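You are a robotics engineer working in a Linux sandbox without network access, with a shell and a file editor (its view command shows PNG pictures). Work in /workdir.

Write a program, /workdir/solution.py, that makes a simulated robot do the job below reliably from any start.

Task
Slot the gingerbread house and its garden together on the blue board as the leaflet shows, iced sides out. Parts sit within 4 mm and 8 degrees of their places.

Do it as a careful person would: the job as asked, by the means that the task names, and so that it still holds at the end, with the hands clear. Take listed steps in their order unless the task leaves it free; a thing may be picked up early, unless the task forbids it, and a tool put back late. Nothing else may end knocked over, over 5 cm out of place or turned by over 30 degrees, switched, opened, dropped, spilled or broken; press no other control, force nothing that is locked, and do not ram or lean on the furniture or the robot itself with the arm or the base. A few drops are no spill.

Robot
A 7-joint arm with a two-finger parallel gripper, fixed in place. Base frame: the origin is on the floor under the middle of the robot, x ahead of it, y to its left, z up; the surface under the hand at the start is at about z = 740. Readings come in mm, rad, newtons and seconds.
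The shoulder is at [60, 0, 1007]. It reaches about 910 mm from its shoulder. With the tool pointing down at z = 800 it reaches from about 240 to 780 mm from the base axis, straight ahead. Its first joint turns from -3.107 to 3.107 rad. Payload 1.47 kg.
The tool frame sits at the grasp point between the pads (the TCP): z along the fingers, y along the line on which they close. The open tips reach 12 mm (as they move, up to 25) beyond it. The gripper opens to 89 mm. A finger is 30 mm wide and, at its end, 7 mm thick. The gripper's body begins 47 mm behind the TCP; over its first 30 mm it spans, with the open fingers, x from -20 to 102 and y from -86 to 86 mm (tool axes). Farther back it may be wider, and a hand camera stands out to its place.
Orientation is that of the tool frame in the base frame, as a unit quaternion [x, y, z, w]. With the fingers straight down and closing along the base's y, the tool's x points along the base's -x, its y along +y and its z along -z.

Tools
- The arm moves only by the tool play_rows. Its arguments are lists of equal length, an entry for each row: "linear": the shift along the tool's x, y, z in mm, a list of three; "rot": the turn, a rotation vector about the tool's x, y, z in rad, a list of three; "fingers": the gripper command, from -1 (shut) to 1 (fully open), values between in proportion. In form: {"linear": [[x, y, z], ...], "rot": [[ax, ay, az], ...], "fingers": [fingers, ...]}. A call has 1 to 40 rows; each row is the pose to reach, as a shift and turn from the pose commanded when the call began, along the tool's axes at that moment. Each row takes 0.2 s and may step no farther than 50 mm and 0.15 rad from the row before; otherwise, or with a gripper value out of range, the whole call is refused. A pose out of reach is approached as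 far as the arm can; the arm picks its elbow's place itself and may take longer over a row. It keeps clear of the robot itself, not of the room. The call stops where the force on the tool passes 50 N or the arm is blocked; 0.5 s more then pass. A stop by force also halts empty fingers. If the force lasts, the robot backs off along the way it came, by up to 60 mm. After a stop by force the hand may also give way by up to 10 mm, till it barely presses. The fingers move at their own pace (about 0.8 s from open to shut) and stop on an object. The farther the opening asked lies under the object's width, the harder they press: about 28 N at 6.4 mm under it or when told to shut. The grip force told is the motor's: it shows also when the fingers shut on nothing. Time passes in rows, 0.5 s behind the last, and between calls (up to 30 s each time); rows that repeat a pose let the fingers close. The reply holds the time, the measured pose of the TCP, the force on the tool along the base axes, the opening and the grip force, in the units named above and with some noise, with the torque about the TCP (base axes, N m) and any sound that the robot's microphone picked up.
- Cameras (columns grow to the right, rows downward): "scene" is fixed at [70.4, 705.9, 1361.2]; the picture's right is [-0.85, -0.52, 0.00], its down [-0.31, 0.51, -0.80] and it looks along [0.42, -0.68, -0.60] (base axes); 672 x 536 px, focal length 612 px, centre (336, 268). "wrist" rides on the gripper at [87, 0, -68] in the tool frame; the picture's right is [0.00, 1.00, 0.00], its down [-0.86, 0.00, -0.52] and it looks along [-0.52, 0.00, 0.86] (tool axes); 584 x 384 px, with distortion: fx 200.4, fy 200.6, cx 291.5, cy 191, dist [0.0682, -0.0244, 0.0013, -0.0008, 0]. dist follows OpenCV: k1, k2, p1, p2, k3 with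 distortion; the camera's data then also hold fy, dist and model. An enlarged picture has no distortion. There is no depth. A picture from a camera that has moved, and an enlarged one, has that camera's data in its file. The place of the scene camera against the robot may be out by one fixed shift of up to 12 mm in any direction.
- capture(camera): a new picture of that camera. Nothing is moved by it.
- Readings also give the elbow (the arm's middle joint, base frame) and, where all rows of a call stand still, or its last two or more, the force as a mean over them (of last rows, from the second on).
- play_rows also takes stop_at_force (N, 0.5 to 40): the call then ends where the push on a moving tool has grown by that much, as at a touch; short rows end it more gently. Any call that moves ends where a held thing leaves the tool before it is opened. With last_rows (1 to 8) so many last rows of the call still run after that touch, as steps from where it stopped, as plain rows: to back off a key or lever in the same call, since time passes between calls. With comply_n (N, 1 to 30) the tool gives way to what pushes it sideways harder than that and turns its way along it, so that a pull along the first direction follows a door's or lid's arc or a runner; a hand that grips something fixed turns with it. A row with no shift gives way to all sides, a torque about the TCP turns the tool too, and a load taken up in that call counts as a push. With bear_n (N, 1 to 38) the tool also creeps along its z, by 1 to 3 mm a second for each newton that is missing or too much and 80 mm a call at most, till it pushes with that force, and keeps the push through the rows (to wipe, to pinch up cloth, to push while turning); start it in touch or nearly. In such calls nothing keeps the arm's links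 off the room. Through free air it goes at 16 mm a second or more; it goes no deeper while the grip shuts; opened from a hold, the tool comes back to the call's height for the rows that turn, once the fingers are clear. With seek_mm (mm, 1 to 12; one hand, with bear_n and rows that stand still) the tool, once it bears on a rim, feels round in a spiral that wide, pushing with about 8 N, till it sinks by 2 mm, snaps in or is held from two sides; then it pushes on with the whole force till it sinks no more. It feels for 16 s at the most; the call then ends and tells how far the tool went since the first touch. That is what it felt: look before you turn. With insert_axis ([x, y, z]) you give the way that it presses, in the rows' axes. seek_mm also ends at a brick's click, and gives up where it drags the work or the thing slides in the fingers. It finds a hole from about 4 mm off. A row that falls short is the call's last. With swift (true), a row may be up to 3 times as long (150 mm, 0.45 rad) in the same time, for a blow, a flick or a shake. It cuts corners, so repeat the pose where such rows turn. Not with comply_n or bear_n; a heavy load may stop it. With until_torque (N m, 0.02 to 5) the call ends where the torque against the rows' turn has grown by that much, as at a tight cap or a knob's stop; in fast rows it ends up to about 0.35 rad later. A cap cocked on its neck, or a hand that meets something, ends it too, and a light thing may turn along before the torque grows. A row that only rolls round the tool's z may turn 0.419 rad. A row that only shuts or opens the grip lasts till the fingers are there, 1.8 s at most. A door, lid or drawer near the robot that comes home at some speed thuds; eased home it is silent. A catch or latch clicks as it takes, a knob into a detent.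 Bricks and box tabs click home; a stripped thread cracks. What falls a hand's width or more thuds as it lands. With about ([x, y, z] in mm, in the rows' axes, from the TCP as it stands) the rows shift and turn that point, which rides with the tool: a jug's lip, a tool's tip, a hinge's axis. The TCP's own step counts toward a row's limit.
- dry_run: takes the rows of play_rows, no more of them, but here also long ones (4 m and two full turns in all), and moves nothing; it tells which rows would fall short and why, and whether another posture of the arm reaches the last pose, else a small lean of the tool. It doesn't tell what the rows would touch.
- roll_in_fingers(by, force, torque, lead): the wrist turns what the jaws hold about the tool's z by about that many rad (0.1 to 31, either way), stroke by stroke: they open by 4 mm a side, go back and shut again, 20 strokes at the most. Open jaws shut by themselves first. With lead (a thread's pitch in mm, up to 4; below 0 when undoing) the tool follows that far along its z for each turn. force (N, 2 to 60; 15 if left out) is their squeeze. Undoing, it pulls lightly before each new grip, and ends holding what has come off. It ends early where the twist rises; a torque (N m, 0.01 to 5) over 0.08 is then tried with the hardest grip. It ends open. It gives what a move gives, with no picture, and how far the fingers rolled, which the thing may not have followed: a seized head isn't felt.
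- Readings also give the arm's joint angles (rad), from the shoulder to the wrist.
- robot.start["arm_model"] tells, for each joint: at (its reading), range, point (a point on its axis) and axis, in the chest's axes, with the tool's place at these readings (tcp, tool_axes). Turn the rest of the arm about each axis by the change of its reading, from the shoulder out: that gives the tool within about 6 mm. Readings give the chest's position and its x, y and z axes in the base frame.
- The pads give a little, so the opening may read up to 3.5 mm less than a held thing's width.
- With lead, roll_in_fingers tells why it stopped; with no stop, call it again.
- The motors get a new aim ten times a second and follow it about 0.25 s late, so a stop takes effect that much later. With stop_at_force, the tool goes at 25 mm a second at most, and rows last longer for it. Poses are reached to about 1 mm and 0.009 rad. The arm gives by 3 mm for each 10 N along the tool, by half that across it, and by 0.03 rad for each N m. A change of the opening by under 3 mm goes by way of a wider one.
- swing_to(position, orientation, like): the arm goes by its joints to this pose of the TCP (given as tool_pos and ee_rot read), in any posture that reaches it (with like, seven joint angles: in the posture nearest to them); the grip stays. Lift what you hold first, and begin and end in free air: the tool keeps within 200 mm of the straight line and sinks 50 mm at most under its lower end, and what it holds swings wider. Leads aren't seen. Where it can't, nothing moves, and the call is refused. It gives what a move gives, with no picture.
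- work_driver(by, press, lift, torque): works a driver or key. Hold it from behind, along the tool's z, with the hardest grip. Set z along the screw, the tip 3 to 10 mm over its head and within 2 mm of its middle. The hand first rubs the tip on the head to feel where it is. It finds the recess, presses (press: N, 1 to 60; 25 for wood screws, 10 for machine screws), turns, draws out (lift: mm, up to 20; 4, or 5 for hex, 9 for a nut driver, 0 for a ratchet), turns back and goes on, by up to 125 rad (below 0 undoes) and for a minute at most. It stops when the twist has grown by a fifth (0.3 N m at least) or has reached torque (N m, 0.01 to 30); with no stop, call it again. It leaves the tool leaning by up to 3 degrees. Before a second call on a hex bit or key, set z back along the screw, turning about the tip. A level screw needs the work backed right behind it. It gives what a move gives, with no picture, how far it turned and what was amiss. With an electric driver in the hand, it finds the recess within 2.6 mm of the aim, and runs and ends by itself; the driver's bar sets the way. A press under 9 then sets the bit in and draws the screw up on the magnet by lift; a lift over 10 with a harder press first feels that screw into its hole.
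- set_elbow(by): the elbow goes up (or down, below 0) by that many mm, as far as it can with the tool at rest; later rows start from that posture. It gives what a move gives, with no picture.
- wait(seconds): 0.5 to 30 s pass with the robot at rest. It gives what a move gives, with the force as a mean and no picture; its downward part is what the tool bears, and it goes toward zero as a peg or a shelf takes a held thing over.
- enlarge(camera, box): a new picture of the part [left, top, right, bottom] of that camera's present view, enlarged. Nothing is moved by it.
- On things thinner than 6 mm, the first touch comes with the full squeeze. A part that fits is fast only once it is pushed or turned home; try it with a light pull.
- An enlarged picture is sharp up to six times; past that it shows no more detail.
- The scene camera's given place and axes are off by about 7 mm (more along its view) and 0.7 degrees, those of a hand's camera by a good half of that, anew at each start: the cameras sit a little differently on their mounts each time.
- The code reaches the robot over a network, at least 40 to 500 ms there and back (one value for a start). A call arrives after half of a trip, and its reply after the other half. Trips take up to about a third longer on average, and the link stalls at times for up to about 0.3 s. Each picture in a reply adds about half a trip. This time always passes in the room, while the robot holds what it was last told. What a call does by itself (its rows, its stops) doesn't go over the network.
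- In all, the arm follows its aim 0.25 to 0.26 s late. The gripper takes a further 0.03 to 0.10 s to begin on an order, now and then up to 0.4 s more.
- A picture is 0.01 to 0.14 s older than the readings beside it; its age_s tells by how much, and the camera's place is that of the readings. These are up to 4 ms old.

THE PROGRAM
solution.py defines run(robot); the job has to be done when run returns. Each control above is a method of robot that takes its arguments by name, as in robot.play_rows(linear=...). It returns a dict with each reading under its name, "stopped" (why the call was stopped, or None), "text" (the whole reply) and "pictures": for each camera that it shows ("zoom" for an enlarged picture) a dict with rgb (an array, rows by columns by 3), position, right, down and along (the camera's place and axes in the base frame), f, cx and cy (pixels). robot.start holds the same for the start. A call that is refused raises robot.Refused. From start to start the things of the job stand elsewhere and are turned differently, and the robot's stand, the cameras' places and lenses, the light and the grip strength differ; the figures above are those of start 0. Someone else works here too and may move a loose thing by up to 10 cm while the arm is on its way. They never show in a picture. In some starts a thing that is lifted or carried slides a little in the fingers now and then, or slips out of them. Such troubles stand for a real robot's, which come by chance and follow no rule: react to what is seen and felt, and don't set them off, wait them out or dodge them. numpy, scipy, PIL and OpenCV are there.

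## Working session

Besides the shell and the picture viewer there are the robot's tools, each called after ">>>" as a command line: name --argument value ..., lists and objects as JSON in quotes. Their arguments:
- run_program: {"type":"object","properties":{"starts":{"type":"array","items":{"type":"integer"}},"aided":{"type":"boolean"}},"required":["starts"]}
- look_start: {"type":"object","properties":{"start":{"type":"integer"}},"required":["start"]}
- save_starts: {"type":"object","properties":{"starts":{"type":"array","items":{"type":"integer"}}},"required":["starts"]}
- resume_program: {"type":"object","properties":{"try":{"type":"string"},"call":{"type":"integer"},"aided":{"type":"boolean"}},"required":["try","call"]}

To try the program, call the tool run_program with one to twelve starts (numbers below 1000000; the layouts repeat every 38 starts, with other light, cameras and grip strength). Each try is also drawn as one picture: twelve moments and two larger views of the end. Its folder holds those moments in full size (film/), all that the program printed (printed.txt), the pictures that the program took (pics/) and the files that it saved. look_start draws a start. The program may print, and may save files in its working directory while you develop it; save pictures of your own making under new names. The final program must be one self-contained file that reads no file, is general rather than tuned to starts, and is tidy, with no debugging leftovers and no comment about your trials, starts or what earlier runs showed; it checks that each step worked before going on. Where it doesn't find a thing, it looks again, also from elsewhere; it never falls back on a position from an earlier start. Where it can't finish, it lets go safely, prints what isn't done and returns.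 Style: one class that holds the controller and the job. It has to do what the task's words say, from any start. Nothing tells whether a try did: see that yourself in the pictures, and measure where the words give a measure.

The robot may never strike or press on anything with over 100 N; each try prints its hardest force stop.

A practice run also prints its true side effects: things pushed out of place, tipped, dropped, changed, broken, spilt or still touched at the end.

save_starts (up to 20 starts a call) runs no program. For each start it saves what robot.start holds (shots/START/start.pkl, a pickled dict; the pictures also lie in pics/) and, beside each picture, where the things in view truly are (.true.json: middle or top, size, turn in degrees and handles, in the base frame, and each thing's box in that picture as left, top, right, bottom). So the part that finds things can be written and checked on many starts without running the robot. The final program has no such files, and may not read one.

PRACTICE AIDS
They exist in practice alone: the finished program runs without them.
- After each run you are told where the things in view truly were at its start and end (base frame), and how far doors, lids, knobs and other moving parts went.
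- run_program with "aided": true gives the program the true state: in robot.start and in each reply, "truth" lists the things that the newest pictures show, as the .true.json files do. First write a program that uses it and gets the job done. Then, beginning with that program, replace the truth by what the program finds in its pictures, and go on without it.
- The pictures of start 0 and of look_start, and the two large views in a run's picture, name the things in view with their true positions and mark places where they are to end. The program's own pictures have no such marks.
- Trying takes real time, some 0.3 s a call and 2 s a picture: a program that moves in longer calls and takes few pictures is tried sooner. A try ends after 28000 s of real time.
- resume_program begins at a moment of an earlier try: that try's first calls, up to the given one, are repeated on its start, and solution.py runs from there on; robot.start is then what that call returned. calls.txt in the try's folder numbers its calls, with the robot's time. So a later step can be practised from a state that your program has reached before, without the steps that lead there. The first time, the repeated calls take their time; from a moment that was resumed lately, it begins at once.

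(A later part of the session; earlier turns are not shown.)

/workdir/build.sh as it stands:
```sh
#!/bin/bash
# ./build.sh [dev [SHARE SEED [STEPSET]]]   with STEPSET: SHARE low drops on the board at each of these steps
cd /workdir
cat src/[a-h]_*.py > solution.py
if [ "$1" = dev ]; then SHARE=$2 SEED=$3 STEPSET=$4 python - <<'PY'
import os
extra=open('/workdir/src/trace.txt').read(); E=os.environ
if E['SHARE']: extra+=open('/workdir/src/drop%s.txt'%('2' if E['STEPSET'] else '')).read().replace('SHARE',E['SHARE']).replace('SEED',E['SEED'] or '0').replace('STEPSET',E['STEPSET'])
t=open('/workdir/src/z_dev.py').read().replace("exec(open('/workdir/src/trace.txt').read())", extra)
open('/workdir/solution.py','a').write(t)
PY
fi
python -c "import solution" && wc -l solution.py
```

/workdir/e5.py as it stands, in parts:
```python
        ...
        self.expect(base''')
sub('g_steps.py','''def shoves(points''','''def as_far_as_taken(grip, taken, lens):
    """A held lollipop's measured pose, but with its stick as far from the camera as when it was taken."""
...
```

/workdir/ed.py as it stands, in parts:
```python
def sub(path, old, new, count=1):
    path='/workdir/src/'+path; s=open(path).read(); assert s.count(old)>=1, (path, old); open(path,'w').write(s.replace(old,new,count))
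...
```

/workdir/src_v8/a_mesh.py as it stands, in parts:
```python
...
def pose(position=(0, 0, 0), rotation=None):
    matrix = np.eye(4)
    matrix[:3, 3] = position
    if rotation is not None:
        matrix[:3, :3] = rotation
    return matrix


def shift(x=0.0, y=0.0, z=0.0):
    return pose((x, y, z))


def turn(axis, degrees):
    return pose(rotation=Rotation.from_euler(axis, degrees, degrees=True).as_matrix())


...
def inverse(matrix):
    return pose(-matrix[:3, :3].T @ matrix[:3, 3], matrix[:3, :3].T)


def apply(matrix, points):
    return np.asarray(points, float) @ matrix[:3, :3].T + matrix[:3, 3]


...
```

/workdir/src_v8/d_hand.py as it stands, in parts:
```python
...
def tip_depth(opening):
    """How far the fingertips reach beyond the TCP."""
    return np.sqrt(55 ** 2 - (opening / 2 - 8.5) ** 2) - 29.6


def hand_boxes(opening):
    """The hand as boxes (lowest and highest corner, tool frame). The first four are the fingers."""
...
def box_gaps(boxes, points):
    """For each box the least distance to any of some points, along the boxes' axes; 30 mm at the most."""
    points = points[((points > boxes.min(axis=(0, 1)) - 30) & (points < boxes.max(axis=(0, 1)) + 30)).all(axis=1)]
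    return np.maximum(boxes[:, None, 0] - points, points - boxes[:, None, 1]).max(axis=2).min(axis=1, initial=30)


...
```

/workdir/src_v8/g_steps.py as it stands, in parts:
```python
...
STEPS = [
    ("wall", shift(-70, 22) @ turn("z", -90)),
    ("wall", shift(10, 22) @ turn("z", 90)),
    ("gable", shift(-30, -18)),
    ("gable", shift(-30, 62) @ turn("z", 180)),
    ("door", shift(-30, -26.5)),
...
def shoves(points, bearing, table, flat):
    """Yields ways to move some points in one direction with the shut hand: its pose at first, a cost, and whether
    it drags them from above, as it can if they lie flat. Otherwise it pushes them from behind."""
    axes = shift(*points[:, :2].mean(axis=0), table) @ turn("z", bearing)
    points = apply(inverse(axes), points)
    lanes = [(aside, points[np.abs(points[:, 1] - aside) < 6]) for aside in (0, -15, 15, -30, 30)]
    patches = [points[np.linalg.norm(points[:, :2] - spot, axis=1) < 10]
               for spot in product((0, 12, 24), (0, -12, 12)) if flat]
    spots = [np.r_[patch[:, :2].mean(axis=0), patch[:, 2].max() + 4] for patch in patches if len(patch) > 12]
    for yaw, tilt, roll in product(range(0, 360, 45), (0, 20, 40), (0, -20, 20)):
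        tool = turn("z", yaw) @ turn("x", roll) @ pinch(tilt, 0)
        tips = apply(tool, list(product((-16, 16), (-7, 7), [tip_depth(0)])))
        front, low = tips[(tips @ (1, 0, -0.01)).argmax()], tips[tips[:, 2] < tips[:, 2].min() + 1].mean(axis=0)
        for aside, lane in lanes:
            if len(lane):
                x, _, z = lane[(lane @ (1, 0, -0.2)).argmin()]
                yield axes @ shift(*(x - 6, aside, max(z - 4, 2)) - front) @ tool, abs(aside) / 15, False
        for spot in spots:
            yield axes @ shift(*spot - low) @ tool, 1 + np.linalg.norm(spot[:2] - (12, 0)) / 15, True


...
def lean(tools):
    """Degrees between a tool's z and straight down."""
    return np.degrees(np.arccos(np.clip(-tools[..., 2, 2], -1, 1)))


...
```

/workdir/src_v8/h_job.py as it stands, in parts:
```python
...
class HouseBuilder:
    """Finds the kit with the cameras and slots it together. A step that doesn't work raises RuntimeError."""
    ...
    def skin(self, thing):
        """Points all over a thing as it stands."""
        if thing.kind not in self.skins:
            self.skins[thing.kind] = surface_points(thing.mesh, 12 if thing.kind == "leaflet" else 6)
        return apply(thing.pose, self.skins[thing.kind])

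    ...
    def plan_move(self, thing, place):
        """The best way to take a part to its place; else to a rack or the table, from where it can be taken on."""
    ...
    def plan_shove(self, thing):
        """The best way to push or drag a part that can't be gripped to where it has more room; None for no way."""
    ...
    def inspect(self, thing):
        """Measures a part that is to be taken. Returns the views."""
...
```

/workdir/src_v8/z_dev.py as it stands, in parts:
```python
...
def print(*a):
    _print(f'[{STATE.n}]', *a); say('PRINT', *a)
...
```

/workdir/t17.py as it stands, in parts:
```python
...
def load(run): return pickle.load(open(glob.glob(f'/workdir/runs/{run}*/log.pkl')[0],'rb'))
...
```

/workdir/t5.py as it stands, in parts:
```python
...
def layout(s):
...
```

```bash
cd /workdir && cat > t55.py <<'E'
import numpy as np, json, cv2, glob, re, os
R='runs/047_start135'
calls=[l.split() for l in open(R+'/calls.txt') if l[0].isdigit()]
name={int(c[0]):c[-1] for c in calls}; T={int(c[0]):float(c[1]) for c in calls}
enl=[n for n in sorted(name) if name[n]=='enlarge']
pics=sorted(glob.glob(R+'/pics/*_zoom.png'),key=lambda p:int(os.path.basename(p).split('_')[0]))
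print(len(enl),len(pics))
pic=dict(zip(enl,pics))
print([(n,os.path.basename(pic[n])) for n in enl[60:70]])
runs=[n for n in sorted(name) if 270<n<1500 and name[n]=='play_rows' and name[n-1]!='play_rows' and name.get(n+5)=='play_rows']
tiles=[]
for n in runs:
    k=max(m for m in enl if m<n)
    print(n,[round(T[n+j]-T[n+j-1],1) for j in range(6)],pic[k])
    im=cv2.resize(cv2.imread(pic[k]),(390,256)); cv2.putText(im,str(n),(5,20),0,0.7,(0,255,255),2); tiles.append(im)
while len(tiles)%4: tiles.append(np.zeros_like(tiles[0]))
cv2.imwrite('dbg_drags.png',np.vstack([np.hstack(tiles[i:i+4]) for i in range(0,min(len(tiles),20),4)]))
E
python t55.py
```

```text
439 439
[(201, '237_zoom.png'), (208, '245_zoom.png'), (209, '246_zoom.png'), (212, '249_zoom.png'), (213, '250_zoom.png'), (220, '258_zoom.png'), (221, '259_zoom.png'), (224, '262_zoom.png'), (227, '265_zoom.png'), (232, '270_zoom.png')]
280 [1.9, 2.1, 4.7, 3.1, 2.7, 1.9] runs/047_start135/pics/320_zoom.png
299 [1.9, 2.0, 5.0, 2.8, 2.7, 2.0] runs/047_start135/pics/340_zoom.png
318 [1.9, 1.9, 4.7, 6.7, 2.5, 2.0] runs/047_start135/pics/360_zoom.png
359 [2.3, 2.3, 4.7, 6.7, 2.5, 2.0] runs/047_start135/pics/403_zoom.png
400 [1.9, 1.9, 5.1, 6.8, 3.2, 2.0] runs/047_start135/pics/447_zoom.png
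441 [1.9, 1.8, 5.5, 6.7, 3.1, 2.0] runs/047_start135/pics/489_zoom.png
482 [1.9, 1.9, 4.9, 6.7, 2.5, 2.0] runs/047_start135/pics/532_zoom.png
523 [1.9, 1.9, 4.8, 6.6, 2.5, 2.0] runs/047_start135/pics/575_zoom.png
564 [2.0, 2.0, 4.7, 6.7, 2.5, 1.9] runs/047_start135/pics/617_zoom.png
605 [1.9, 1.7, 5.1, 6.7, 2.6, 1.9] runs/047_start135/pics/659_zoom.png
646 [1.9, 1.9, 4.9, 6.7, 2.6, 2.0] runs/047_start135/pics/702_zoom.png
687 [1.9, 1.9, 4.9, 6.7, 2.7, 1.9] runs/047_start135/pics/744_zoom.png
728 [1.9, 2.0, 5.4, 6.8, 3.2, 2.7] runs/047_start135/pics/786_zoom.png
769 [2.7, 1.8, 5.1, 6.7, 2.7, 1.9] runs/047_start135/pics/828_zoom.png
810 [2.1, 2.1, 5.3, 6.7, 2.4, 2.0] runs/047_start135/pics/870_zoom.png
851 [1.9, 1.9, 4.9, 6.8, 2.5, 1.9] runs/047_start135/pics/912_zoom.png
892 [1.9, 2.5, 4.9, 6.7, 2.5, 2.0] runs/047_start135/pics/954_zoom.png
933 [1.9, 2.5, 5.6, 6.8, 2.6, 2.2] runs/047_start135/pics/996_zoom.png
974 [1.9, 1.9, 5.1, 6.7, 2.5, 2.0] runs/047_start135/pics/1038_zoom.png
1015 [1.9, 1.9, 4.9, 6.7, 2.7, 2.0] runs/047_start135/pics/1080_zoom.png
1056 [2.0, 1.8, 4.9, 6.7, 2.5, 2.0] runs/047_start135/pics/1121_zoom.png
1097 [1.9, 1.7, 5.3, 6.7, 2.7, 1.9] runs/047_start135/pics/1163_zoom.png
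1138 [1.9, 1.9, 4.9, 6.8, 2.5, 1.9] runs/047_start135/pics/1205_zoom.png
1179 [1.9, 1.8, 4.9, 6.8, 2.4, 2.0] runs/047_start135/pics/1246_zoom.png
1260 [1.9, 1.8, 5.2, 6.7, 2.6, 2.0] runs/047_start135/pics/1329_zoom.png
1301 [1.9, 2.0, 4.5, 3.4, 2.5, 2.0] runs/047_start135/pics/1370_zoom.png
1342 [1.9, 1.9, 4.9, 6.7, 2.5, 2.0] runs/047_start135/pics/1412_zoom.png
1383 [2.0, 1.8, 4.9, 6.7, 2.6, 1.9] runs/047_start135/pics/1453_zoom.png
1424 [1.6, 2.1, 1.2, 0.2, 4.6, 2.2] runs/047_start135/pics/1495_zoom.png
1436 [3.6, 1.2, 0.3, 0.3, 6.5, 1.5] runs/047_start135/pics/1508_zoom.png
1452 [1.7, 1.8, 1.2, 0.1, 4.8, 1.5] runs/047_start135/pics/1523_zoom.png
1463 [3.5, 1.1, 0.2, 0.4, 4.7, 1.3] runs/047_start135/pics/1536_zoom.png
1479 [1.7, 1.9, 1.2, 0.2, 4.6, 1.5] runs/047_start135/pics/1551_zoom.png
1490 [2.8, 1.2, 0.2, 0.3, 6.8, 1.7] runs/047_start135/pics/1563_zoom.png
```

View /workdir/dbg_drags.png

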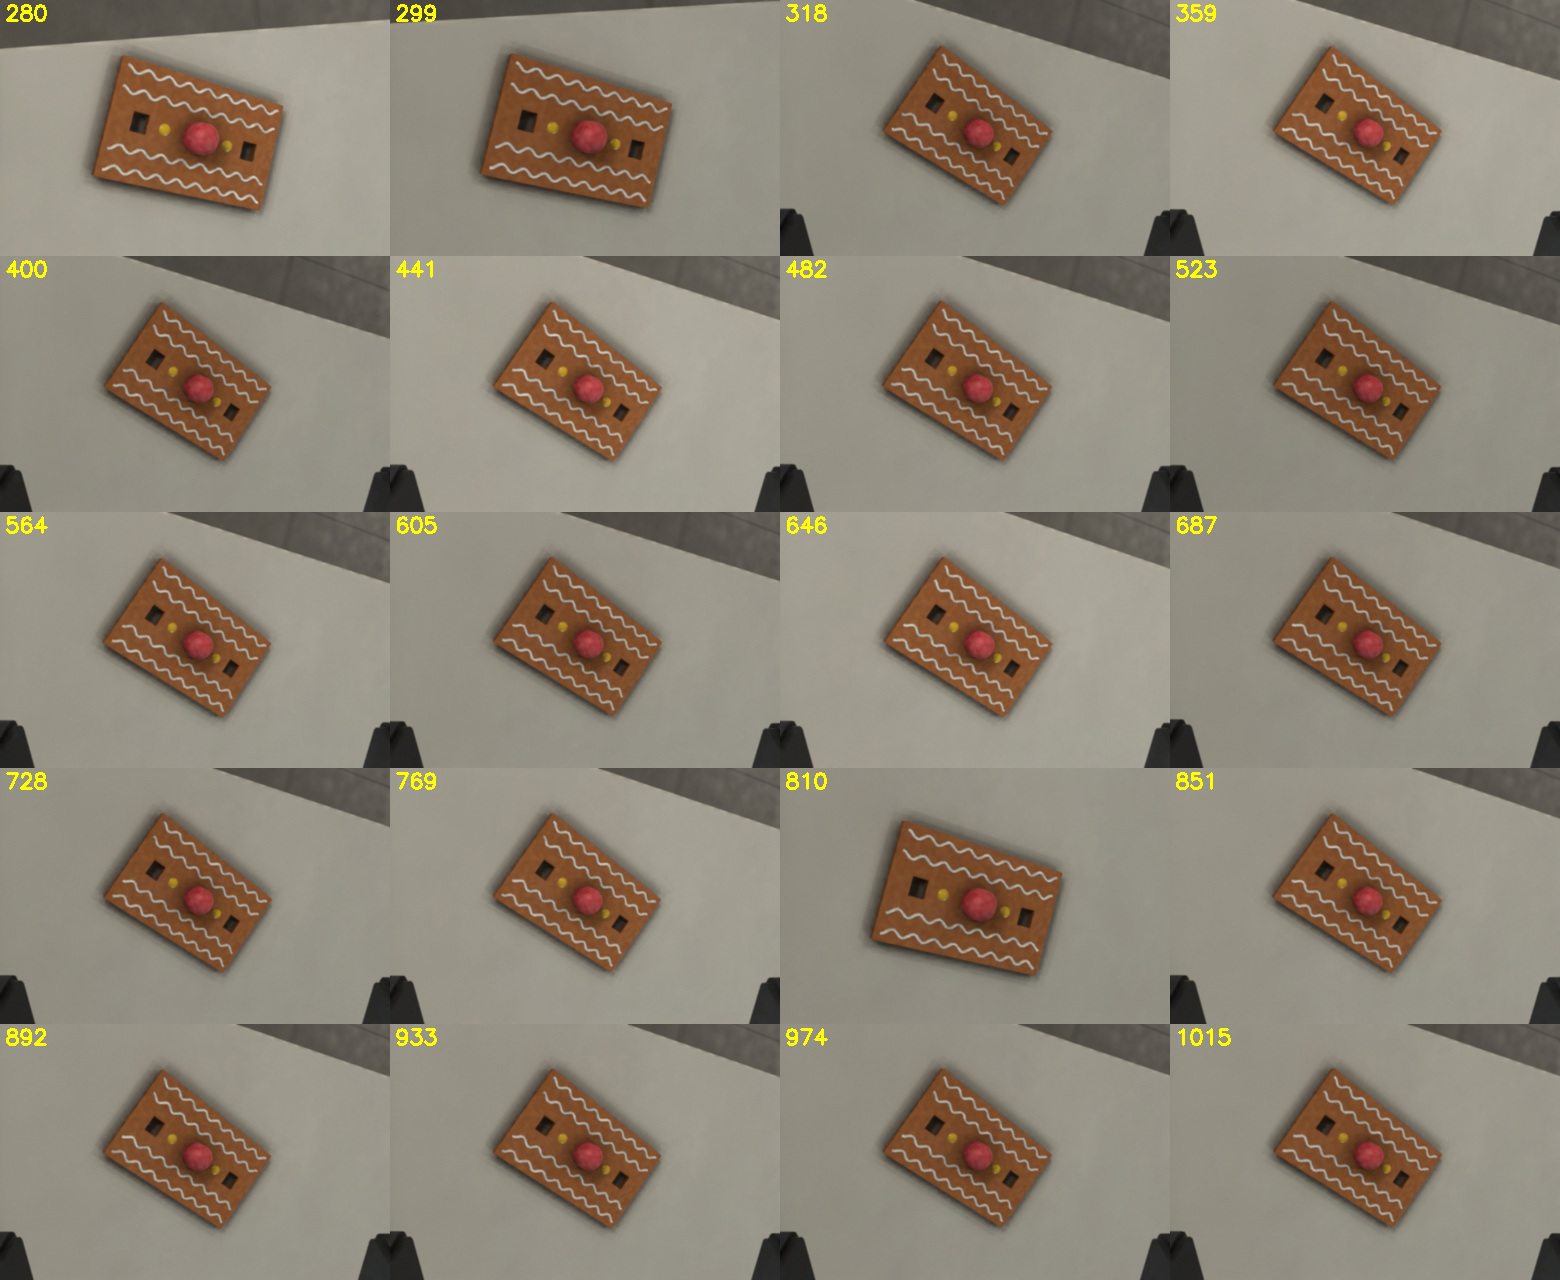

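```bash
cd /workdir && cat > exp_drag.py <<'E'
import numpy as np
from scipy.spatial.transform import Rotation as R
def show(tag, r):
    roof=[t for t in r.get("truth",[]) if "roof" in str(t.get("name",""))]
    print(tag, np.round(r["tool_pos"],1), np.round(R.from_quat(r["ee_rot"]).as_matrix().T,2).tolist(), r["ft_force"], r["stopped"], roof)
    print("   ", r["text"][:600].replace("\n"," | "))
def run(robot):
    show("start", robot.start)
    r=robot.wait(seconds=1); show("wait", r)
    show("cap", robot.capture(camera="wrist"))
    robot.capture(camera="scene")
    M=R.from_quat(r["ee_rot"]).as_matrix()
    p=np.array(r["tool_pos"]); d=np.r_[(450,0)-p[:2],0]; d/=np.linalg.norm(d)
    for force in (2.5,5,8):
        rows=[[0,0,0]]*3+[(M.T@d*3*k).tolist() for k in range(1,5)]
        r=robot.play_rows(linear=rows, rot=[[0,0,0]]*len(rows), fingers=[-1]*len(rows), bear_n=force, stop_at_force=12)
        show(f"drag {force}", r)
        show("cap", robot.capture(camera="wrist"))
E
cp exp_drag.py solution.py
```

```text
(no output)
```

>>> resume_program --try "047_start135" --call 320 --aided true

```text
start 135: the program crashed; ended at 608 s after 2 calls; force stops 0; side effects: none; picture: runs/048_start135/film.png
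truly, at the start (base frame, mm): house board middle [527.0, 58.0, 754.0], turned -164.0 degrees; gingerbread side wall middle [430.0, 359.0, 784.0], turned -109.0 degrees; gingerbread gable middle [541.0, 320.0, 800.0], turned -109.0 degrees; gingerbread roof panel middle [661.0, 535.0, 753.0], turned -113.0 degrees; striped lollipop middle [721.0, -276.0, 748.0], turned -166.0 degrees; gingerbread side wall middle [484.0, 340.0, 784.0], turned -109.0 degrees; gingerbread gable middle [598.0, 300.0, 800.0], turned -109.0 degrees; gingerbread roof panel middle [527.0, -406.0, 753.0], turned 66.0 degrees; striped lollipop middle [391.0, -139.0, 748.0], turned 50.0 degrees; chimney ridge middle [532.0, -163.0, 784.0], turned -91.0 degrees; biscuit door middle [476.0, -109.0, 775.0], turned -91.0 degrees; gingerbread fence middle [475.0, -192.0, 770.0], turned -91.0 degrees; short tree half middle [593.0, -125.0, 780.0], turned -91.0 degrees; tall tree half middle [591.0, -205.0, 792.0], turned -91.0 degrees; biscuit rack middle [565.0, -164.0, 753.0], turned -91.0 degrees
truly, at the end (base frame, mm): house board middle [527.0, 58.0, 754.0], turned -164.0 degrees; gingerbread side wall middle [600.0, 57.0, 786.0], turned 105.0 degrees; gingerbread gable middle [551.0, 85.0, 802.0], turned -164.0 degrees; gingerbread roof panel middle [707.0, 566.0, 753.0], turned -112.0 degrees; gingerbread side wall middle [523.0, 35.0, 786.0], turned -75.0 degrees; gingerbread gable middle [573.0, 7.0, 802.0], turned 16.0 degrees; striped lollipop middle [391.0, -139.0, 748.0], turned 50.0 degrees; biscuit door middle [548.0, 92.0, 777.0], turned -165.0 degrees; biscuit rack middle [515.0, 329.0, 751.0], turned -109.0 degrees
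start [698.2 554.3 792.7] [[0.8, -0.01, 0.6], [0.24, -0.91, -0.34], [0.55, 0.42, -0.72]] [-0.2, -0.3, 1.2] None [{'name': 'gingerbread roof panel', 'centre': [707.0, 566.0, 753.0], 'size': [76.0, 120.0, 26.0], 'yaw': -112.0, 'tilt': 0, 'foot_top_z': [740.0, 766.0]}, {'name': 'gingerbread roof panel', 'centre': [606.0, 58.0, 840.0], 'size': [76.0, 120.0, 26.0], 'yaw': -164.0, 'tilt': 35, 'foot_top_z': [807.0, 872.0]}]
    time: 605.6 | tool_pos: [698.2, 554.3, 792.7] | ee_rot: [0.925, 0.062, 0.313, -0.206] | ft_force: [-0.2, -0.3, 1.2] | torque: [0.02, 0.04, -0.02] | grip_width: 0.0 | gripper_force: 22.7 | joint angles: [0.759, 1.248, -0.079, 0.934, -0.023, 0.197, 0.649] | elbow: [278.9, 200.0, 1049.5] | joints allow a turn about the tool's z of: [2.967, -4.189] | chest position: [0.0, -0.1, 1007.1] | chest axes: [[1.0, 0.0, 0.0], [0.0, 1.0, 0.0], [0.0, 0.0, 1.0]]
wait [698.2 554.4 792.4] [[0.8, -0.01, 0.6], [0.24, -0.91, -0.34], [0.55, 0.42, -0.72]] [-0.1, -0.6, 0.1] None [{'name': 'gingerbread roof panel', 'centre': [707.0, 566.0, 753.0], 'size': [76.0, 120.0, 26.0], 'yaw': -112.0, 'tilt': 0, 'foot_top_z': [740.0, 766.0]}, {'name': 'gingerbread roof panel', 'centre': [606.0, 58.0, 840.0], 'size': [76.0, 120.0, 26.0], 'yaw': -164.0, 'tilt': 35, 'foot_top_z': [807.0, 872.0]}]
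    time: 607.3 | tool_pos: [698.2, 554.4, 792.4] | ee_rot: [0.925, 0.062, 0.313, -0.206] | ft_force: [-0.1, -0.6, 0.1] | mean force: [0.01, -0.01, -0.24] | torque: [0.0, -0.02, 0.02] | grip_width: 0.0 | gripper_force: 22.8 | joint angles: [0.759, 1.25, -0.079, 0.932, -0.023, 0.197, 0.649] | elbow: [278.9, 200.0, 1049.5] | chest position: [0.0, -0.1, 1007.1] | chest axes: [[1.0, 0.0, 0.0], [0.0, 1.0, 0.0], [0.0, 0.0, 1.0]]
Traceback (most recent call last):
  File "solution.py", line 10, in run
    show("cap", robot.capture(camera="wrist"))
    ~~~~^^^^^^^^^^^^^^^^^^^^^^^^^^^^^^^^^^^^^^
  File "solution.py", line 5, in show
    print(tag, np.round(r["tool_pos"],1), np.round(R.from_quat(r["ee_rot"]).as_matrix().T,2).tolist(), r["ft_force"], r["stopped"], roof)
                        ~^^^^^^^^^^^^
KeyError: 'tool_pos'
```

```bash
cd /workdir && cp final_b.py solution.py; ls -t runs | head -3
```

```text
048_start135
047_start135
047_start137
```

```bash
cd /workdir && cat > exp_drag.py <<'E'
import numpy as np
from scipy.spatial.transform import Rotation as R
def run(robot):
    M=R.from_quat(robot.start["ee_rot"]).as_matrix()
    def show(tag, r):
        c=robot.capture(camera="wrist")
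        roof=[(t["centre"],t["yaw"]) for t in c.get("truth",[]) if "roof" in t["name"] and t["centre"][2]<800 and t["centre"][1]>0]
        tip=np.array(r["tool_pos"])+M@(-15,7,25)
        print(tag, "tip", np.round(tip,1), r["ft_force"], r["stopped"], roof)
        return r
    def go(way, step, still=0, **o):
        n=int(np.ceil(np.linalg.norm(way)/step))
        rows=[[0,0,0]]*still+[(M.T@np.array(way)*k/n).tolist() for k in range(1,n+1)]
        return robot.play_rows(linear=rows, rot=[[0,0,0]]*len(rows), fingers=[-1]*len(rows), **o)
    r=show("start", robot.start)
    p=np.array(r["tool_pos"]); d=np.r_[(450,0)-p[:2],0]; d/=np.linalg.norm(d)
    r=show("as before", go(20*d, 3, 3, bear_n=2.5, stop_at_force=6))
    r=show("as before", go(10*d, 3, 0, bear_n=2.5, stop_at_force=6))
    for force in (2.5,5,8):
        go((0,0,12),6)
        r=show("touch", go((0,0,-35),1.5, stop_at_force=2))
        r=show(f"drag {force}", go(9*d, 3, 3, bear_n=force, stop_at_force=12))
E
cp exp_drag.py solution.py
```

```text
(no output)
```

>>> resume_program --try "047_start135" --call 320 --aided true

```text
start 135: the program ran to its end; ended at 630 s after 20 calls; force stops 0; side effects: gh roof0 is still touched; picture: runs/049_start135/film.png
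truly, at the start (base frame, mm): house board middle [527.0, 58.0, 754.0], turned -164.0 degrees; gingerbread side wall middle [430.0, 359.0, 784.0], turned -109.0 degrees; gingerbread gable middle [541.0, 320.0, 800.0], turned -109.0 degrees; gingerbread roof panel middle [661.0, 535.0, 753.0], turned -113.0 degrees; striped lollipop middle [721.0, -276.0, 748.0], turned -166.0 degrees; gingerbread side wall middle [484.0, 340.0, 784.0], turned -109.0 degrees; gingerbread gable middle [598.0, 300.0, 800.0], turned -109.0 degrees; gingerbread roof panel middle [527.0, -406.0, 753.0], turned 66.0 degrees; striped lollipop middle [391.0, -139.0, 748.0], turned 50.0 degrees; chimney ridge middle [532.0, -163.0, 784.0], turned -91.0 degrees; biscuit door middle [476.0, -109.0, 775.0], turned -91.0 degrees; gingerbread fence middle [475.0, -192.0, 770.0], turned -91.0 degrees; short tree half middle [593.0, -125.0, 780.0], turned -91.0 degrees; tall tree half middle [591.0, -205.0, 792.0], turned -91.0 degrees; biscuit rack middle [565.0, -164.0, 753.0], turned -91.0 degrees
truly, at the end (base frame, mm): house board middle [527.0, 58.0, 754.0], turned -164.0 degrees; gingerbread side wall middle [600.0, 57.0, 786.0], turned 105.0 degrees; gingerbread gable middle [551.0, 85.0, 802.0], turned -164.0 degrees; gingerbread roof panel middle [713.0, 556.0, 753.0], turned -113.0 degrees; gingerbread side wall middle [523.0, 35.0, 786.0], turned -75.0 degrees; gingerbread gable middle [573.0, 7.0, 802.0], turned 16.0 degrees; striped lollipop middle [391.0, -139.0, 748.0], turned 50.0 degrees; biscuit door middle [548.0, 92.0, 777.0], turned -165.0 degrees; short tree half middle [593.0, -125.0, 780.0], turned -91.0 degrees; biscuit rack middle [515.0, 329.0, 751.0], turned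 -109.0 degrees
start tip [701.8 558.7 763.3] [-0.2, -0.3, 1.2] None [([707.0, 566.0, 753.0], -112.0)]
as before tip [699.8 544.7 756.8] [0.1, 0.6, 0.0] None [([709.0, 567.0, 753.0], -112.0)]
as before tip [697.6 537.4 753.6] [0.3, 0.6, 0.7] None [([709.0, 567.0, 753.0], -112.0)]
touch tip [697.3 537.  745.5] [-0.4, -0.3, 0.7] stopped in row 16: the force on the tool changed by as much as was asked; the commanded pose now lies on the row's line, as far along as the tool got [([709.0, 567.0, 753.0], -112.0)]
drag 2.5 tip [696.9 531.7 745.4] [0.2, 2.0, 4.4] None [([709.0, 562.0, 753.0], -113.0)]
touch tip [696.  529.7 745.6] [0.1, 0.3, 0.4] stopped in row 8: the force on the tool changed by as much as was asked; the commanded pose now lies on the row's line, as far along as the tool got [([708.0, 560.0, 753.0], -113.0)]
drag 5 tip [697.1 526.8 745.5] [0.2, 1.8, 4.4] None [([709.0, 557.0, 753.0], -113.0)]
touch tip [697.1 525.3 745.6] [0.1, 0.5, 0.9] stopped in row 7: the force on the tool changed by as much as was asked; the commanded pose now lies on the row's line, as far along as the tool got [([709.0, 555.0, 753.0], -113.0)]
drag 8 tip [700.8 526.3 745.6] [-0.7, 2.2, 6.9] None [([713.0, 556.0, 753.0], -113.0)]
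```

```bash
cd /workdir && cp final_b.py solution.py; ls -t runs | head -3
```

```text
049_start135
048_start135
047_start135
```

```bash
cd /workdir && python - <<'E'
from ed import *
import inspect, ed
print(inspect.getsource(ed))
E
sed -n '/^def roof_mesh/,/^def lollipop_mesh/p' src/*.py; sed -n '/def skin/,/def obstacles/p' src/h_job.py | head -20; cat t5.py; grep -l plan_shove t*.py
```

```text
def sub(path, old, new, count=1):
    path='/workdir/src/'+path; s=open(path).read(); assert s.count(old)>=1, (path, old); open(path,'w').write(s.replace(old,new,count))
def between(path, a, b, new):
    path='/workdir/src/'+path; s=open(path).read(); i=s.index(a); k=s.index(b,i) if b else len(s); open(path,'w').write(s[:i]+new+s[k:])

def roof_mesh():
    outline = [(0, -60), (38, -60), (38, 60), (0, 60), (0, 45.3), (5.9, 45.3), (5.9, 34.7), (0, 34.7),
               (0, -34.7), (5.9, -34.7), (5.9, -45.3), (0, -45.3)]
    half = loft([[(x, y, z) for x, y in outline] for z in (0, 7)], BISCUIT)
    return join([half, moved(half, turn("z", 180)), lathe([(10.5, 7), (10.3, 19.2), (7.6, 24.2), (3, 26)], RED)])


def lollipop_mesh():
    def skin(self, thing):
        """Points all over a thing as it stands."""
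        if thing.kind not in self.skins:
            self.skins[thing.kind] = surface_points(thing.mesh, 12 if thing.kind == "leaflet" else 6)
        return apply(thing.pose, self.skins[thing.kind])

    def obstacles(self, but, which=None):
import glob, pickle, time, sys, json
exec(''.join(open(f).read() for f in sorted(glob.glob('/workdir/src/[a-h]_*.py'))))
np.set_printoptions(precision=1, suppress=True, linewidth=200)
NAMES={'house board':'board','gingerbread side wall':'wall','gingerbread gable':'gable','gingerbread roof panel':'roof','striped lollipop':'lollipop','chimney ridge':'ridge','biscuit door':'door','gingerbread fence':'fence','short tree half':'short tree','tall tree half':'tall tree'}
def layout(s):
    T={}
    for f in glob.glob(f'shots/{s}/pics/*.true.json'):
        d=json.load(open(f)); d=d if isinstance(d,list) else d.get('things',d)
        for x in d: T[(x['name'],tuple(x['centre']))]=x
    things=[]
    for x in T.values():
        k=NAMES.get(x['name']); c=x['centre']; R=turn('z',x['yaw'])
        if x['name']=='biscuit rack': k='wall rack' if x['size'][2]<24 else 'garden rack'
        if k is None: continue
        if k=='lollipop': P=shift(*c)@R@turn('x',x['tilt'])@shift(z=22.5)
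        else: P=shift(c[0],c[1],{'board':752,'roof':740}.get(k,750))@R
        things.append(make_thing(k,P))
    for rk in SLOTS:
        if not any(t.kind==rk for t in things):
            for kind,x,y,_ in SLOTS[rk][::-1]:
                c=[t for t in things if t.kind==kind]
                if len(c)==sum(q[0]==kind for q in SLOTS[rk]):
                    t=max(c,key=lambda t:t.pose[:3,3]@t.pose[:3,1]); things.append(make_thing(rk,t.pose@shift(-x,-y))); break
    racks=[t for t in things if t.kind in SLOTS]
    things=[t for t in things if t.kind in ('board','roof','lollipop',*SLOTS)]+[p for r in racks for p in rack_parts(r)]
    return things
if __name__=='__main__':
  for s in map(int,sys.argv[1:]):
    start=pickle.load(open(f'shots/{s}/start.pkl','rb'))
    B=HouseBuilder(SimpleNamespace(start=start)); B.things=layout(s); B.board=[t for t in B.things if t.kind=='board'][0]
    B.ground=np.array([p for t in B.things for p in apply(t.pose,t.mesh.edges[:,0])[:,:2].tolist()])
    out=[]; done=[]; t0=time.time()
    for kind,place in STEPS:
        c=[t for t in B.things if t.kind==kind and not any(t is d for d in done)]
        if not c: out.append(kind[:4]+':?'); continue
        P=B.board.pose@place; th=c[0]
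        t1=time.time(); p=B.plan_move(th,place); tag=''
        if p and p.base is not B.board: tag='STOP%s'%(p.goal[:2,3].round())
        if tag or not p or p.cost>4: out.append(kind[:4]+tag+(':%.1f(%d,%d)'%(p.cost,lean(p.pick.hover),lean(p.put.hover)) if p else ':NONE%s%s'%(th.pose[:3,3].round(),th.pose[:3,2]))+'%.0fs'%(time.time()-t1))
        th.pose=P; done.append(th)
    print(s,B.board.pose[:2,3],round(bearing_of(B.board.pose[:,0])),' '.join(out),'%.0fs'%(time.time()-t0),flush=True)
t27.py
t42.py
t53.py
```

```bash
cd /workdir && cat t53.py | head -40; python - <<'E'
from ed import *
sub('g_steps.py','''               for spot in product((0, 12, 24), (0, -12, 12)) if flat]
    spots = [np.r_[patch[:, :2].mean(axis=0), patch[:, 2].max() + 4] for patch in patches if len(patch) > 12]
''','''               for spot in product((0, 12, 24, 30), (0, -12, 12)) if flat]
    level = [patch for patch in patches if len(patch) > 12 and np.ptp(patch[:, 2]) < 15]
    spots = [np.r_[patch[:, :2].mean(axis=0), patch[:, 2].max() + 4] for patch in level]
''')
E
cat > t56.py <<'E'
import t5
from t5 import *
s=135%38
start=pickle.load(open(f'shots/{s}/start.pkl','rb'))
B=HouseBuilder(SimpleNamespace(start=start)); B.things=layout(s); B.board=[t for t in B.things if t.kind=='board'][0]
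B.ground=np.array([p for t in B.things for p in apply(t.pose,t.mesh.edges[:,0])[:,:2].tolist()])
B.table=740
th=max([t for t in B.things if t.kind=='roof'],key=lambda t:t.pose[1,3])
for x,y,yaw in [(715,575,-112),(707,566,-112),(707,566,-60),(707,566,-20),(740,600,-112),(760,610,-140),(880,200,30),(920,200,70),(950,-200,0)]:
    th.pose=shift(x,y,740)@turn('z',yaw); t0=time.time()
    m=B.plan_move(th,STEPS[7][1]); p=B.plan_shove(th)
    if p is None: print(x,y,yaw,'grip' if m else '-', 'no shove'); continue
    tips=apply(p.start,list(product((-16,16),(-7,7),[tip_depth(0)]))); low=tips[tips[:,2].argmin()]
    hand=box_gaps(hand_boxes(0),apply(inverse(shift(z=-4)@p.start),B.skin(th)[B.skin(th)[:,2]>750])).min()
    print(x,y,yaw,'grip' if m else '-','drag' if p.drag else 'push','way',p.way,'low',low-th.pose[:3,3],'lean %.0f'%lean(p.start),'knob gap %.1f'%hand,'%.1fs'%(time.time()-t0))
E
python t56.py
```

```text
# re-evaluates the stored fallen poses with the present planner
from t41 import *
C=pickle.load(open(f'cov_{sys.argv[1]}.pkl','rb')); tally={}
for s,step,P,ok in C:
    B,th=scene(s,step); th.pose=P; now=bool(can_take(B,th)); tally[ok,now]=tally.get((ok,now),0)+1
    if ok and not now: print('lost',s,step,th.kind,'shove',bool(B.plan_shove(th)),flush=True)
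print(tally)
715 575 -112 - drag way [-40.  -69.3   0. ] low [-11.8 -20.1  11. ] lean 44 knob gap -0.2 3.8s
707 566 -112 - drag way [-40.  -69.3   0. ] low [-11.8 -20.1  11. ] lean 44 knob gap -0.2 3.7s
707 566 -60 grip drag way [-40.  -69.3   0. ] low [-10.7 -20.1  11. ] lean 44 knob gap -0.2 5.6s
707 566 -20 - drag way [-20.7 -77.3   0. ] low [-10.4 -16.9  11. ] lean 40 knob gap 0.6 6.0s
740 600 -112 - no shove
760 610 -140 - no shove
880 200 30 grip drag way [-80.   0.   0.] low [-28.2   6.3  11. ] lean 40 knob gap 0.6 7.8s
920 200 70 grip drag way [-80.   0.   0.] low [-30.5   2.6  11. ] lean 44 knob gap 4.8 8.6s
950 -200 0 - no shove
```

```bash
cd /workdir && python - <<'E'
from ed import *
sub('g_steps.py','''    patches = [points[np.linalg.norm(points[:, :2] - spot, axis=1) < 10]
               for spot in product((0, 12, 24, 30), (0, -12, 12)) if flat]
    level = [patch for patch in patches if len(patch) > 12 and np.ptp(patch[:, 2]) < 15]
''','''    ranges = [np.linalg.norm(points[:, :2] - spot, axis=1) for spot in product(range(0, 61, 12), (0, -12, 12)) if flat]
    level = [points[each < 10] for each in ranges if (each < 10).sum() > 12 and np.ptp(points[each < 15, 2]) < 17]
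''')
E
sed -i 's/(740,600,-112),(760,610,-140)/(725,585,-112),(740,600,-112),(740,600,-60),(760,610,-140)/' t56.py; python t56.py; sed -n '/def strain/,/def approach/p' src/h_job.py | head -30
```

```text
715 575 -112 - drag way [-40.  -69.3   0. ] low [-20.4 -14.3  11. ] lean 44 knob gap -0.3 4.0s
707 566 -112 - drag way [-20.7 -77.3   0. ] low [-21.9 -13.8  11. ] lean 40 knob gap 0.3 3.9s
707 566 -60 grip drag way [-20.7 -77.3   0. ] low [-23.2 -11.2  11. ] lean 40 knob gap -1.1 6.0s
707 566 -20 - drag way [-56.6 -56.6   0. ] low [-30.6  -2.1  11. ] lean 40 knob gap 0.1 6.3s
725 585 -112 - drag way [-40.  -69.3   0. ] low [-28.2 -26.3  11. ] lean 44 knob gap 9.0 3.7s
740 600 -112 - drag way [-69.3 -40.    0. ] low [-31.8 -28.   11. ] lean 44 knob gap 11.4 4.3s
740 600 -60 - drag way [-40.  -69.3   0. ] low [-34.3 -33.3  11. ] lean 44 knob gap 15.6 4.5s
760 610 -140 - no shove
880 200 30 grip drag way [-80.   0.   0.] low [-23.8  19.4  11. ] lean 40 knob gap -0.0 7.0s
920 200 70 grip drag way [-80.   0.   0.] low [-37.2   3.8  11. ] lean 44 knob gap 8.8 7.0s
950 -200 0 - no shove
    def strain(self, tools, offsets):
        """A first guess at the cost of tool poses, each with the way up from it; infinite out of reach."""
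        raised = tools.copy()
        raised[:, :3, 3] += offsets
        spare = -np.maximum(beyond_reach(self.model, tools), beyond_reach(self.model, raised))
        costs = (lean(tools) / 35) ** 2 + np.maximum(0, 25 - spare) / 15
        return np.where((spare > 5) & (lean(tools) < 68), costs, np.inf)

    def plan(self, thing, goals):
        """The best way to take a part to one of some goals; None if there is none."""
        if not goals:
            return None
        rescue = goals[0].base is not self.board
        options, pairs = grasps(thing, rescue), []
        places, extras = np.array([goal.pose for goal in goals]), np.array([goal.cost for goal in goals])
        hovers = np.array([entry_offsets(thing.kind, goal.pose)[-1] if goal.base else 60 * UP for goal in goals])
        strains = self.strain(np.array([grasp.tool for grasp in options]), np.array([grasp.lift for grasp in options]))
        for index, grasp in enumerate(options):
            if strains[index] < np.inf and (rescue or thing.kind != "lollipop" or grasp.grip[0, 2] < -0.3):
                costs = strains[index] + grasp.cost + extras + self.strain(places @ inverse(grasp.grip), hovers)
                costs += 3 * sum(max(gap_between(grip, grasp.grip)) < 10 for grip in thing.failed_grips)
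                pairs += [(costs[k], index, k) for k in np.argsort(costs)[:24] if costs[k] < np.inf]
        picks, best = {}, SimpleNamespace(cost=np.inf)
        for cost, index, k in sorted(pairs):
            grasp, (place, _, base) = options[index], goals[k]
            if cost >= best.cost - 1:
                break
            if index not in picks:
                picks[index] = self.approach_to_take(thing, grasp)
            cost += picks[index].cost
```

```bash
cd /workdir && python - <<'E'
from ed import *
sub('g_steps.py','''    ranges = [np.linalg.norm(points[:, :2] - spot, axis=1) for spot in product(range(0, 61, 12), (0, -12, 12)) if flat]
    level = [points[each < 10] for each in ranges if (each < 10).sum() > 12 and np.ptp(points[each < 15, 2]) < 17]
    spots = [np.r_[patch[:, :2].mean(axis=0), patch[:, 2].max() + 4] for patch in level]
''','''    spots = []
    for spot in product((0, 12, 24, 36), (0, -12, 12)):
        patch, around = (points[np.linalg.norm(points[:, :2] - spot, axis=1) < radius] for radius in (10, 15))
        if flat and len(patch) > 12 and np.ptp(around[:, 2]) < 17:    # a tip gets no purchase on a knob
            spots.append(np.r_[patch[:, :2].mean(axis=0), patch[:, 2].max() + 4])
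''')
E
sed -i 's/low-th.pose\[:3,3\]/apply(inverse(th.pose),low)/' t56.py; python t56.py; diff src/g_steps.py src_v8/g_steps.py
```

```text
715 575 -112 - drag way [-40.  -69.3   0. ] low [ 20.9 -13.6  11. ] lean 44 knob gap -0.3 2.5s
707 566 -112 - drag way [-20.7 -77.3   0. ] low [ 21.1 -15.2  11. ] lean 40 knob gap 0.3 2.4s
707 566 -60 grip drag way [-20.7 -77.3   0. ] low [ -1.9 -25.7  11. ] lean 40 knob gap -1.1 3.5s
707 566 -20 - drag way [-56.6 -56.6   0. ] low [-28.  -12.4  11. ] lean 40 knob gap 0.1 3.6s
725 585 -112 - drag way [-40.  -69.3   0. ] low [ 34.9 -16.3  11. ] lean 44 knob gap 9.0 2.2s
740 600 -112 - no shove
740 600 -60 - no shove
760 610 -140 - no shove
880 200 30 grip drag way [-80.   0.   0.] low [-10.9  28.7  11. ] lean 40 knob gap -0.0 5.0s
920 200 70 grip drag way [-80.   0.   0.] low [-9.1 36.2 11. ] lean 44 knob gap 8.8 5.6s
950 -200 0 - no shove
179,183c179,181
<     spots = []
<     for spot in product((0, 12, 24, 36), (0, -12, 12)):
<         patch, around = (points[np.linalg.norm(points[:, :2] - spot, axis=1) < radius] for radius in (10, 15))
<         if flat and len(patch) > 12 and np.ptp(around[:, 2]) < 17:    # a tip gets no purchase on a knob
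<             spots.append(np.r_[patch[:, :2].mean(axis=0), patch[:, 2].max() + 4])
---
>     patches = [points[np.linalg.norm(points[:, :2] - spot, axis=1) < 10]
>                for spot in product((0, 12, 24), (0, -12, 12)) if flat]
>     spots = [np.r_[patch[:, :2].mean(axis=0), patch[:, 2].max() + 4] for patch in patches if len(patch) > 12]
```

```bash
cd /workdir && ./build.sh && cp solution.py final_c.py && rm -rf src_v9 && cp -r src src_v9 && diff solution.py final_b.py; awk 'length>120' solution.py | wc -l; python -c "import solution; print('imports')"; python t5.py 0 21
```

```text
2029 solution.py
1090,1094c1090,1092
<     spots = []
<     for spot in product((0, 12, 24, 36), (0, -12, 12)):
<         patch, around = (points[np.linalg.norm(points[:, :2] - spot, axis=1) < radius] for radius in (10, 15))
<         if flat and len(patch) > 12 and np.ptp(around[:, 2]) < 17:    # a tip gets no purchase on a knob
<             spots.append(np.r_[patch[:, :2].mean(axis=0), patch[:, 2].max() + 4])
---
>     patches = [points[np.linalg.norm(points[:, :2] - spot, axis=1) < 10]
>                for spot in product((0, 12, 24), (0, -12, 12)) if flat]
>     spots = [np.r_[patch[:, :2].mean(axis=0), patch[:, 2].max() + 4] for patch in patches if len(patch) > 12]
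0
imports
0 [583.  97.] -90 door:6.1(23,23)1s loll:4.7(40,42)1s 6s
21 [527.  58.] -164 door:4.8(23,23)1s roof:4.6(23,13)0s loll:4.3(31,48)0s 5s
```

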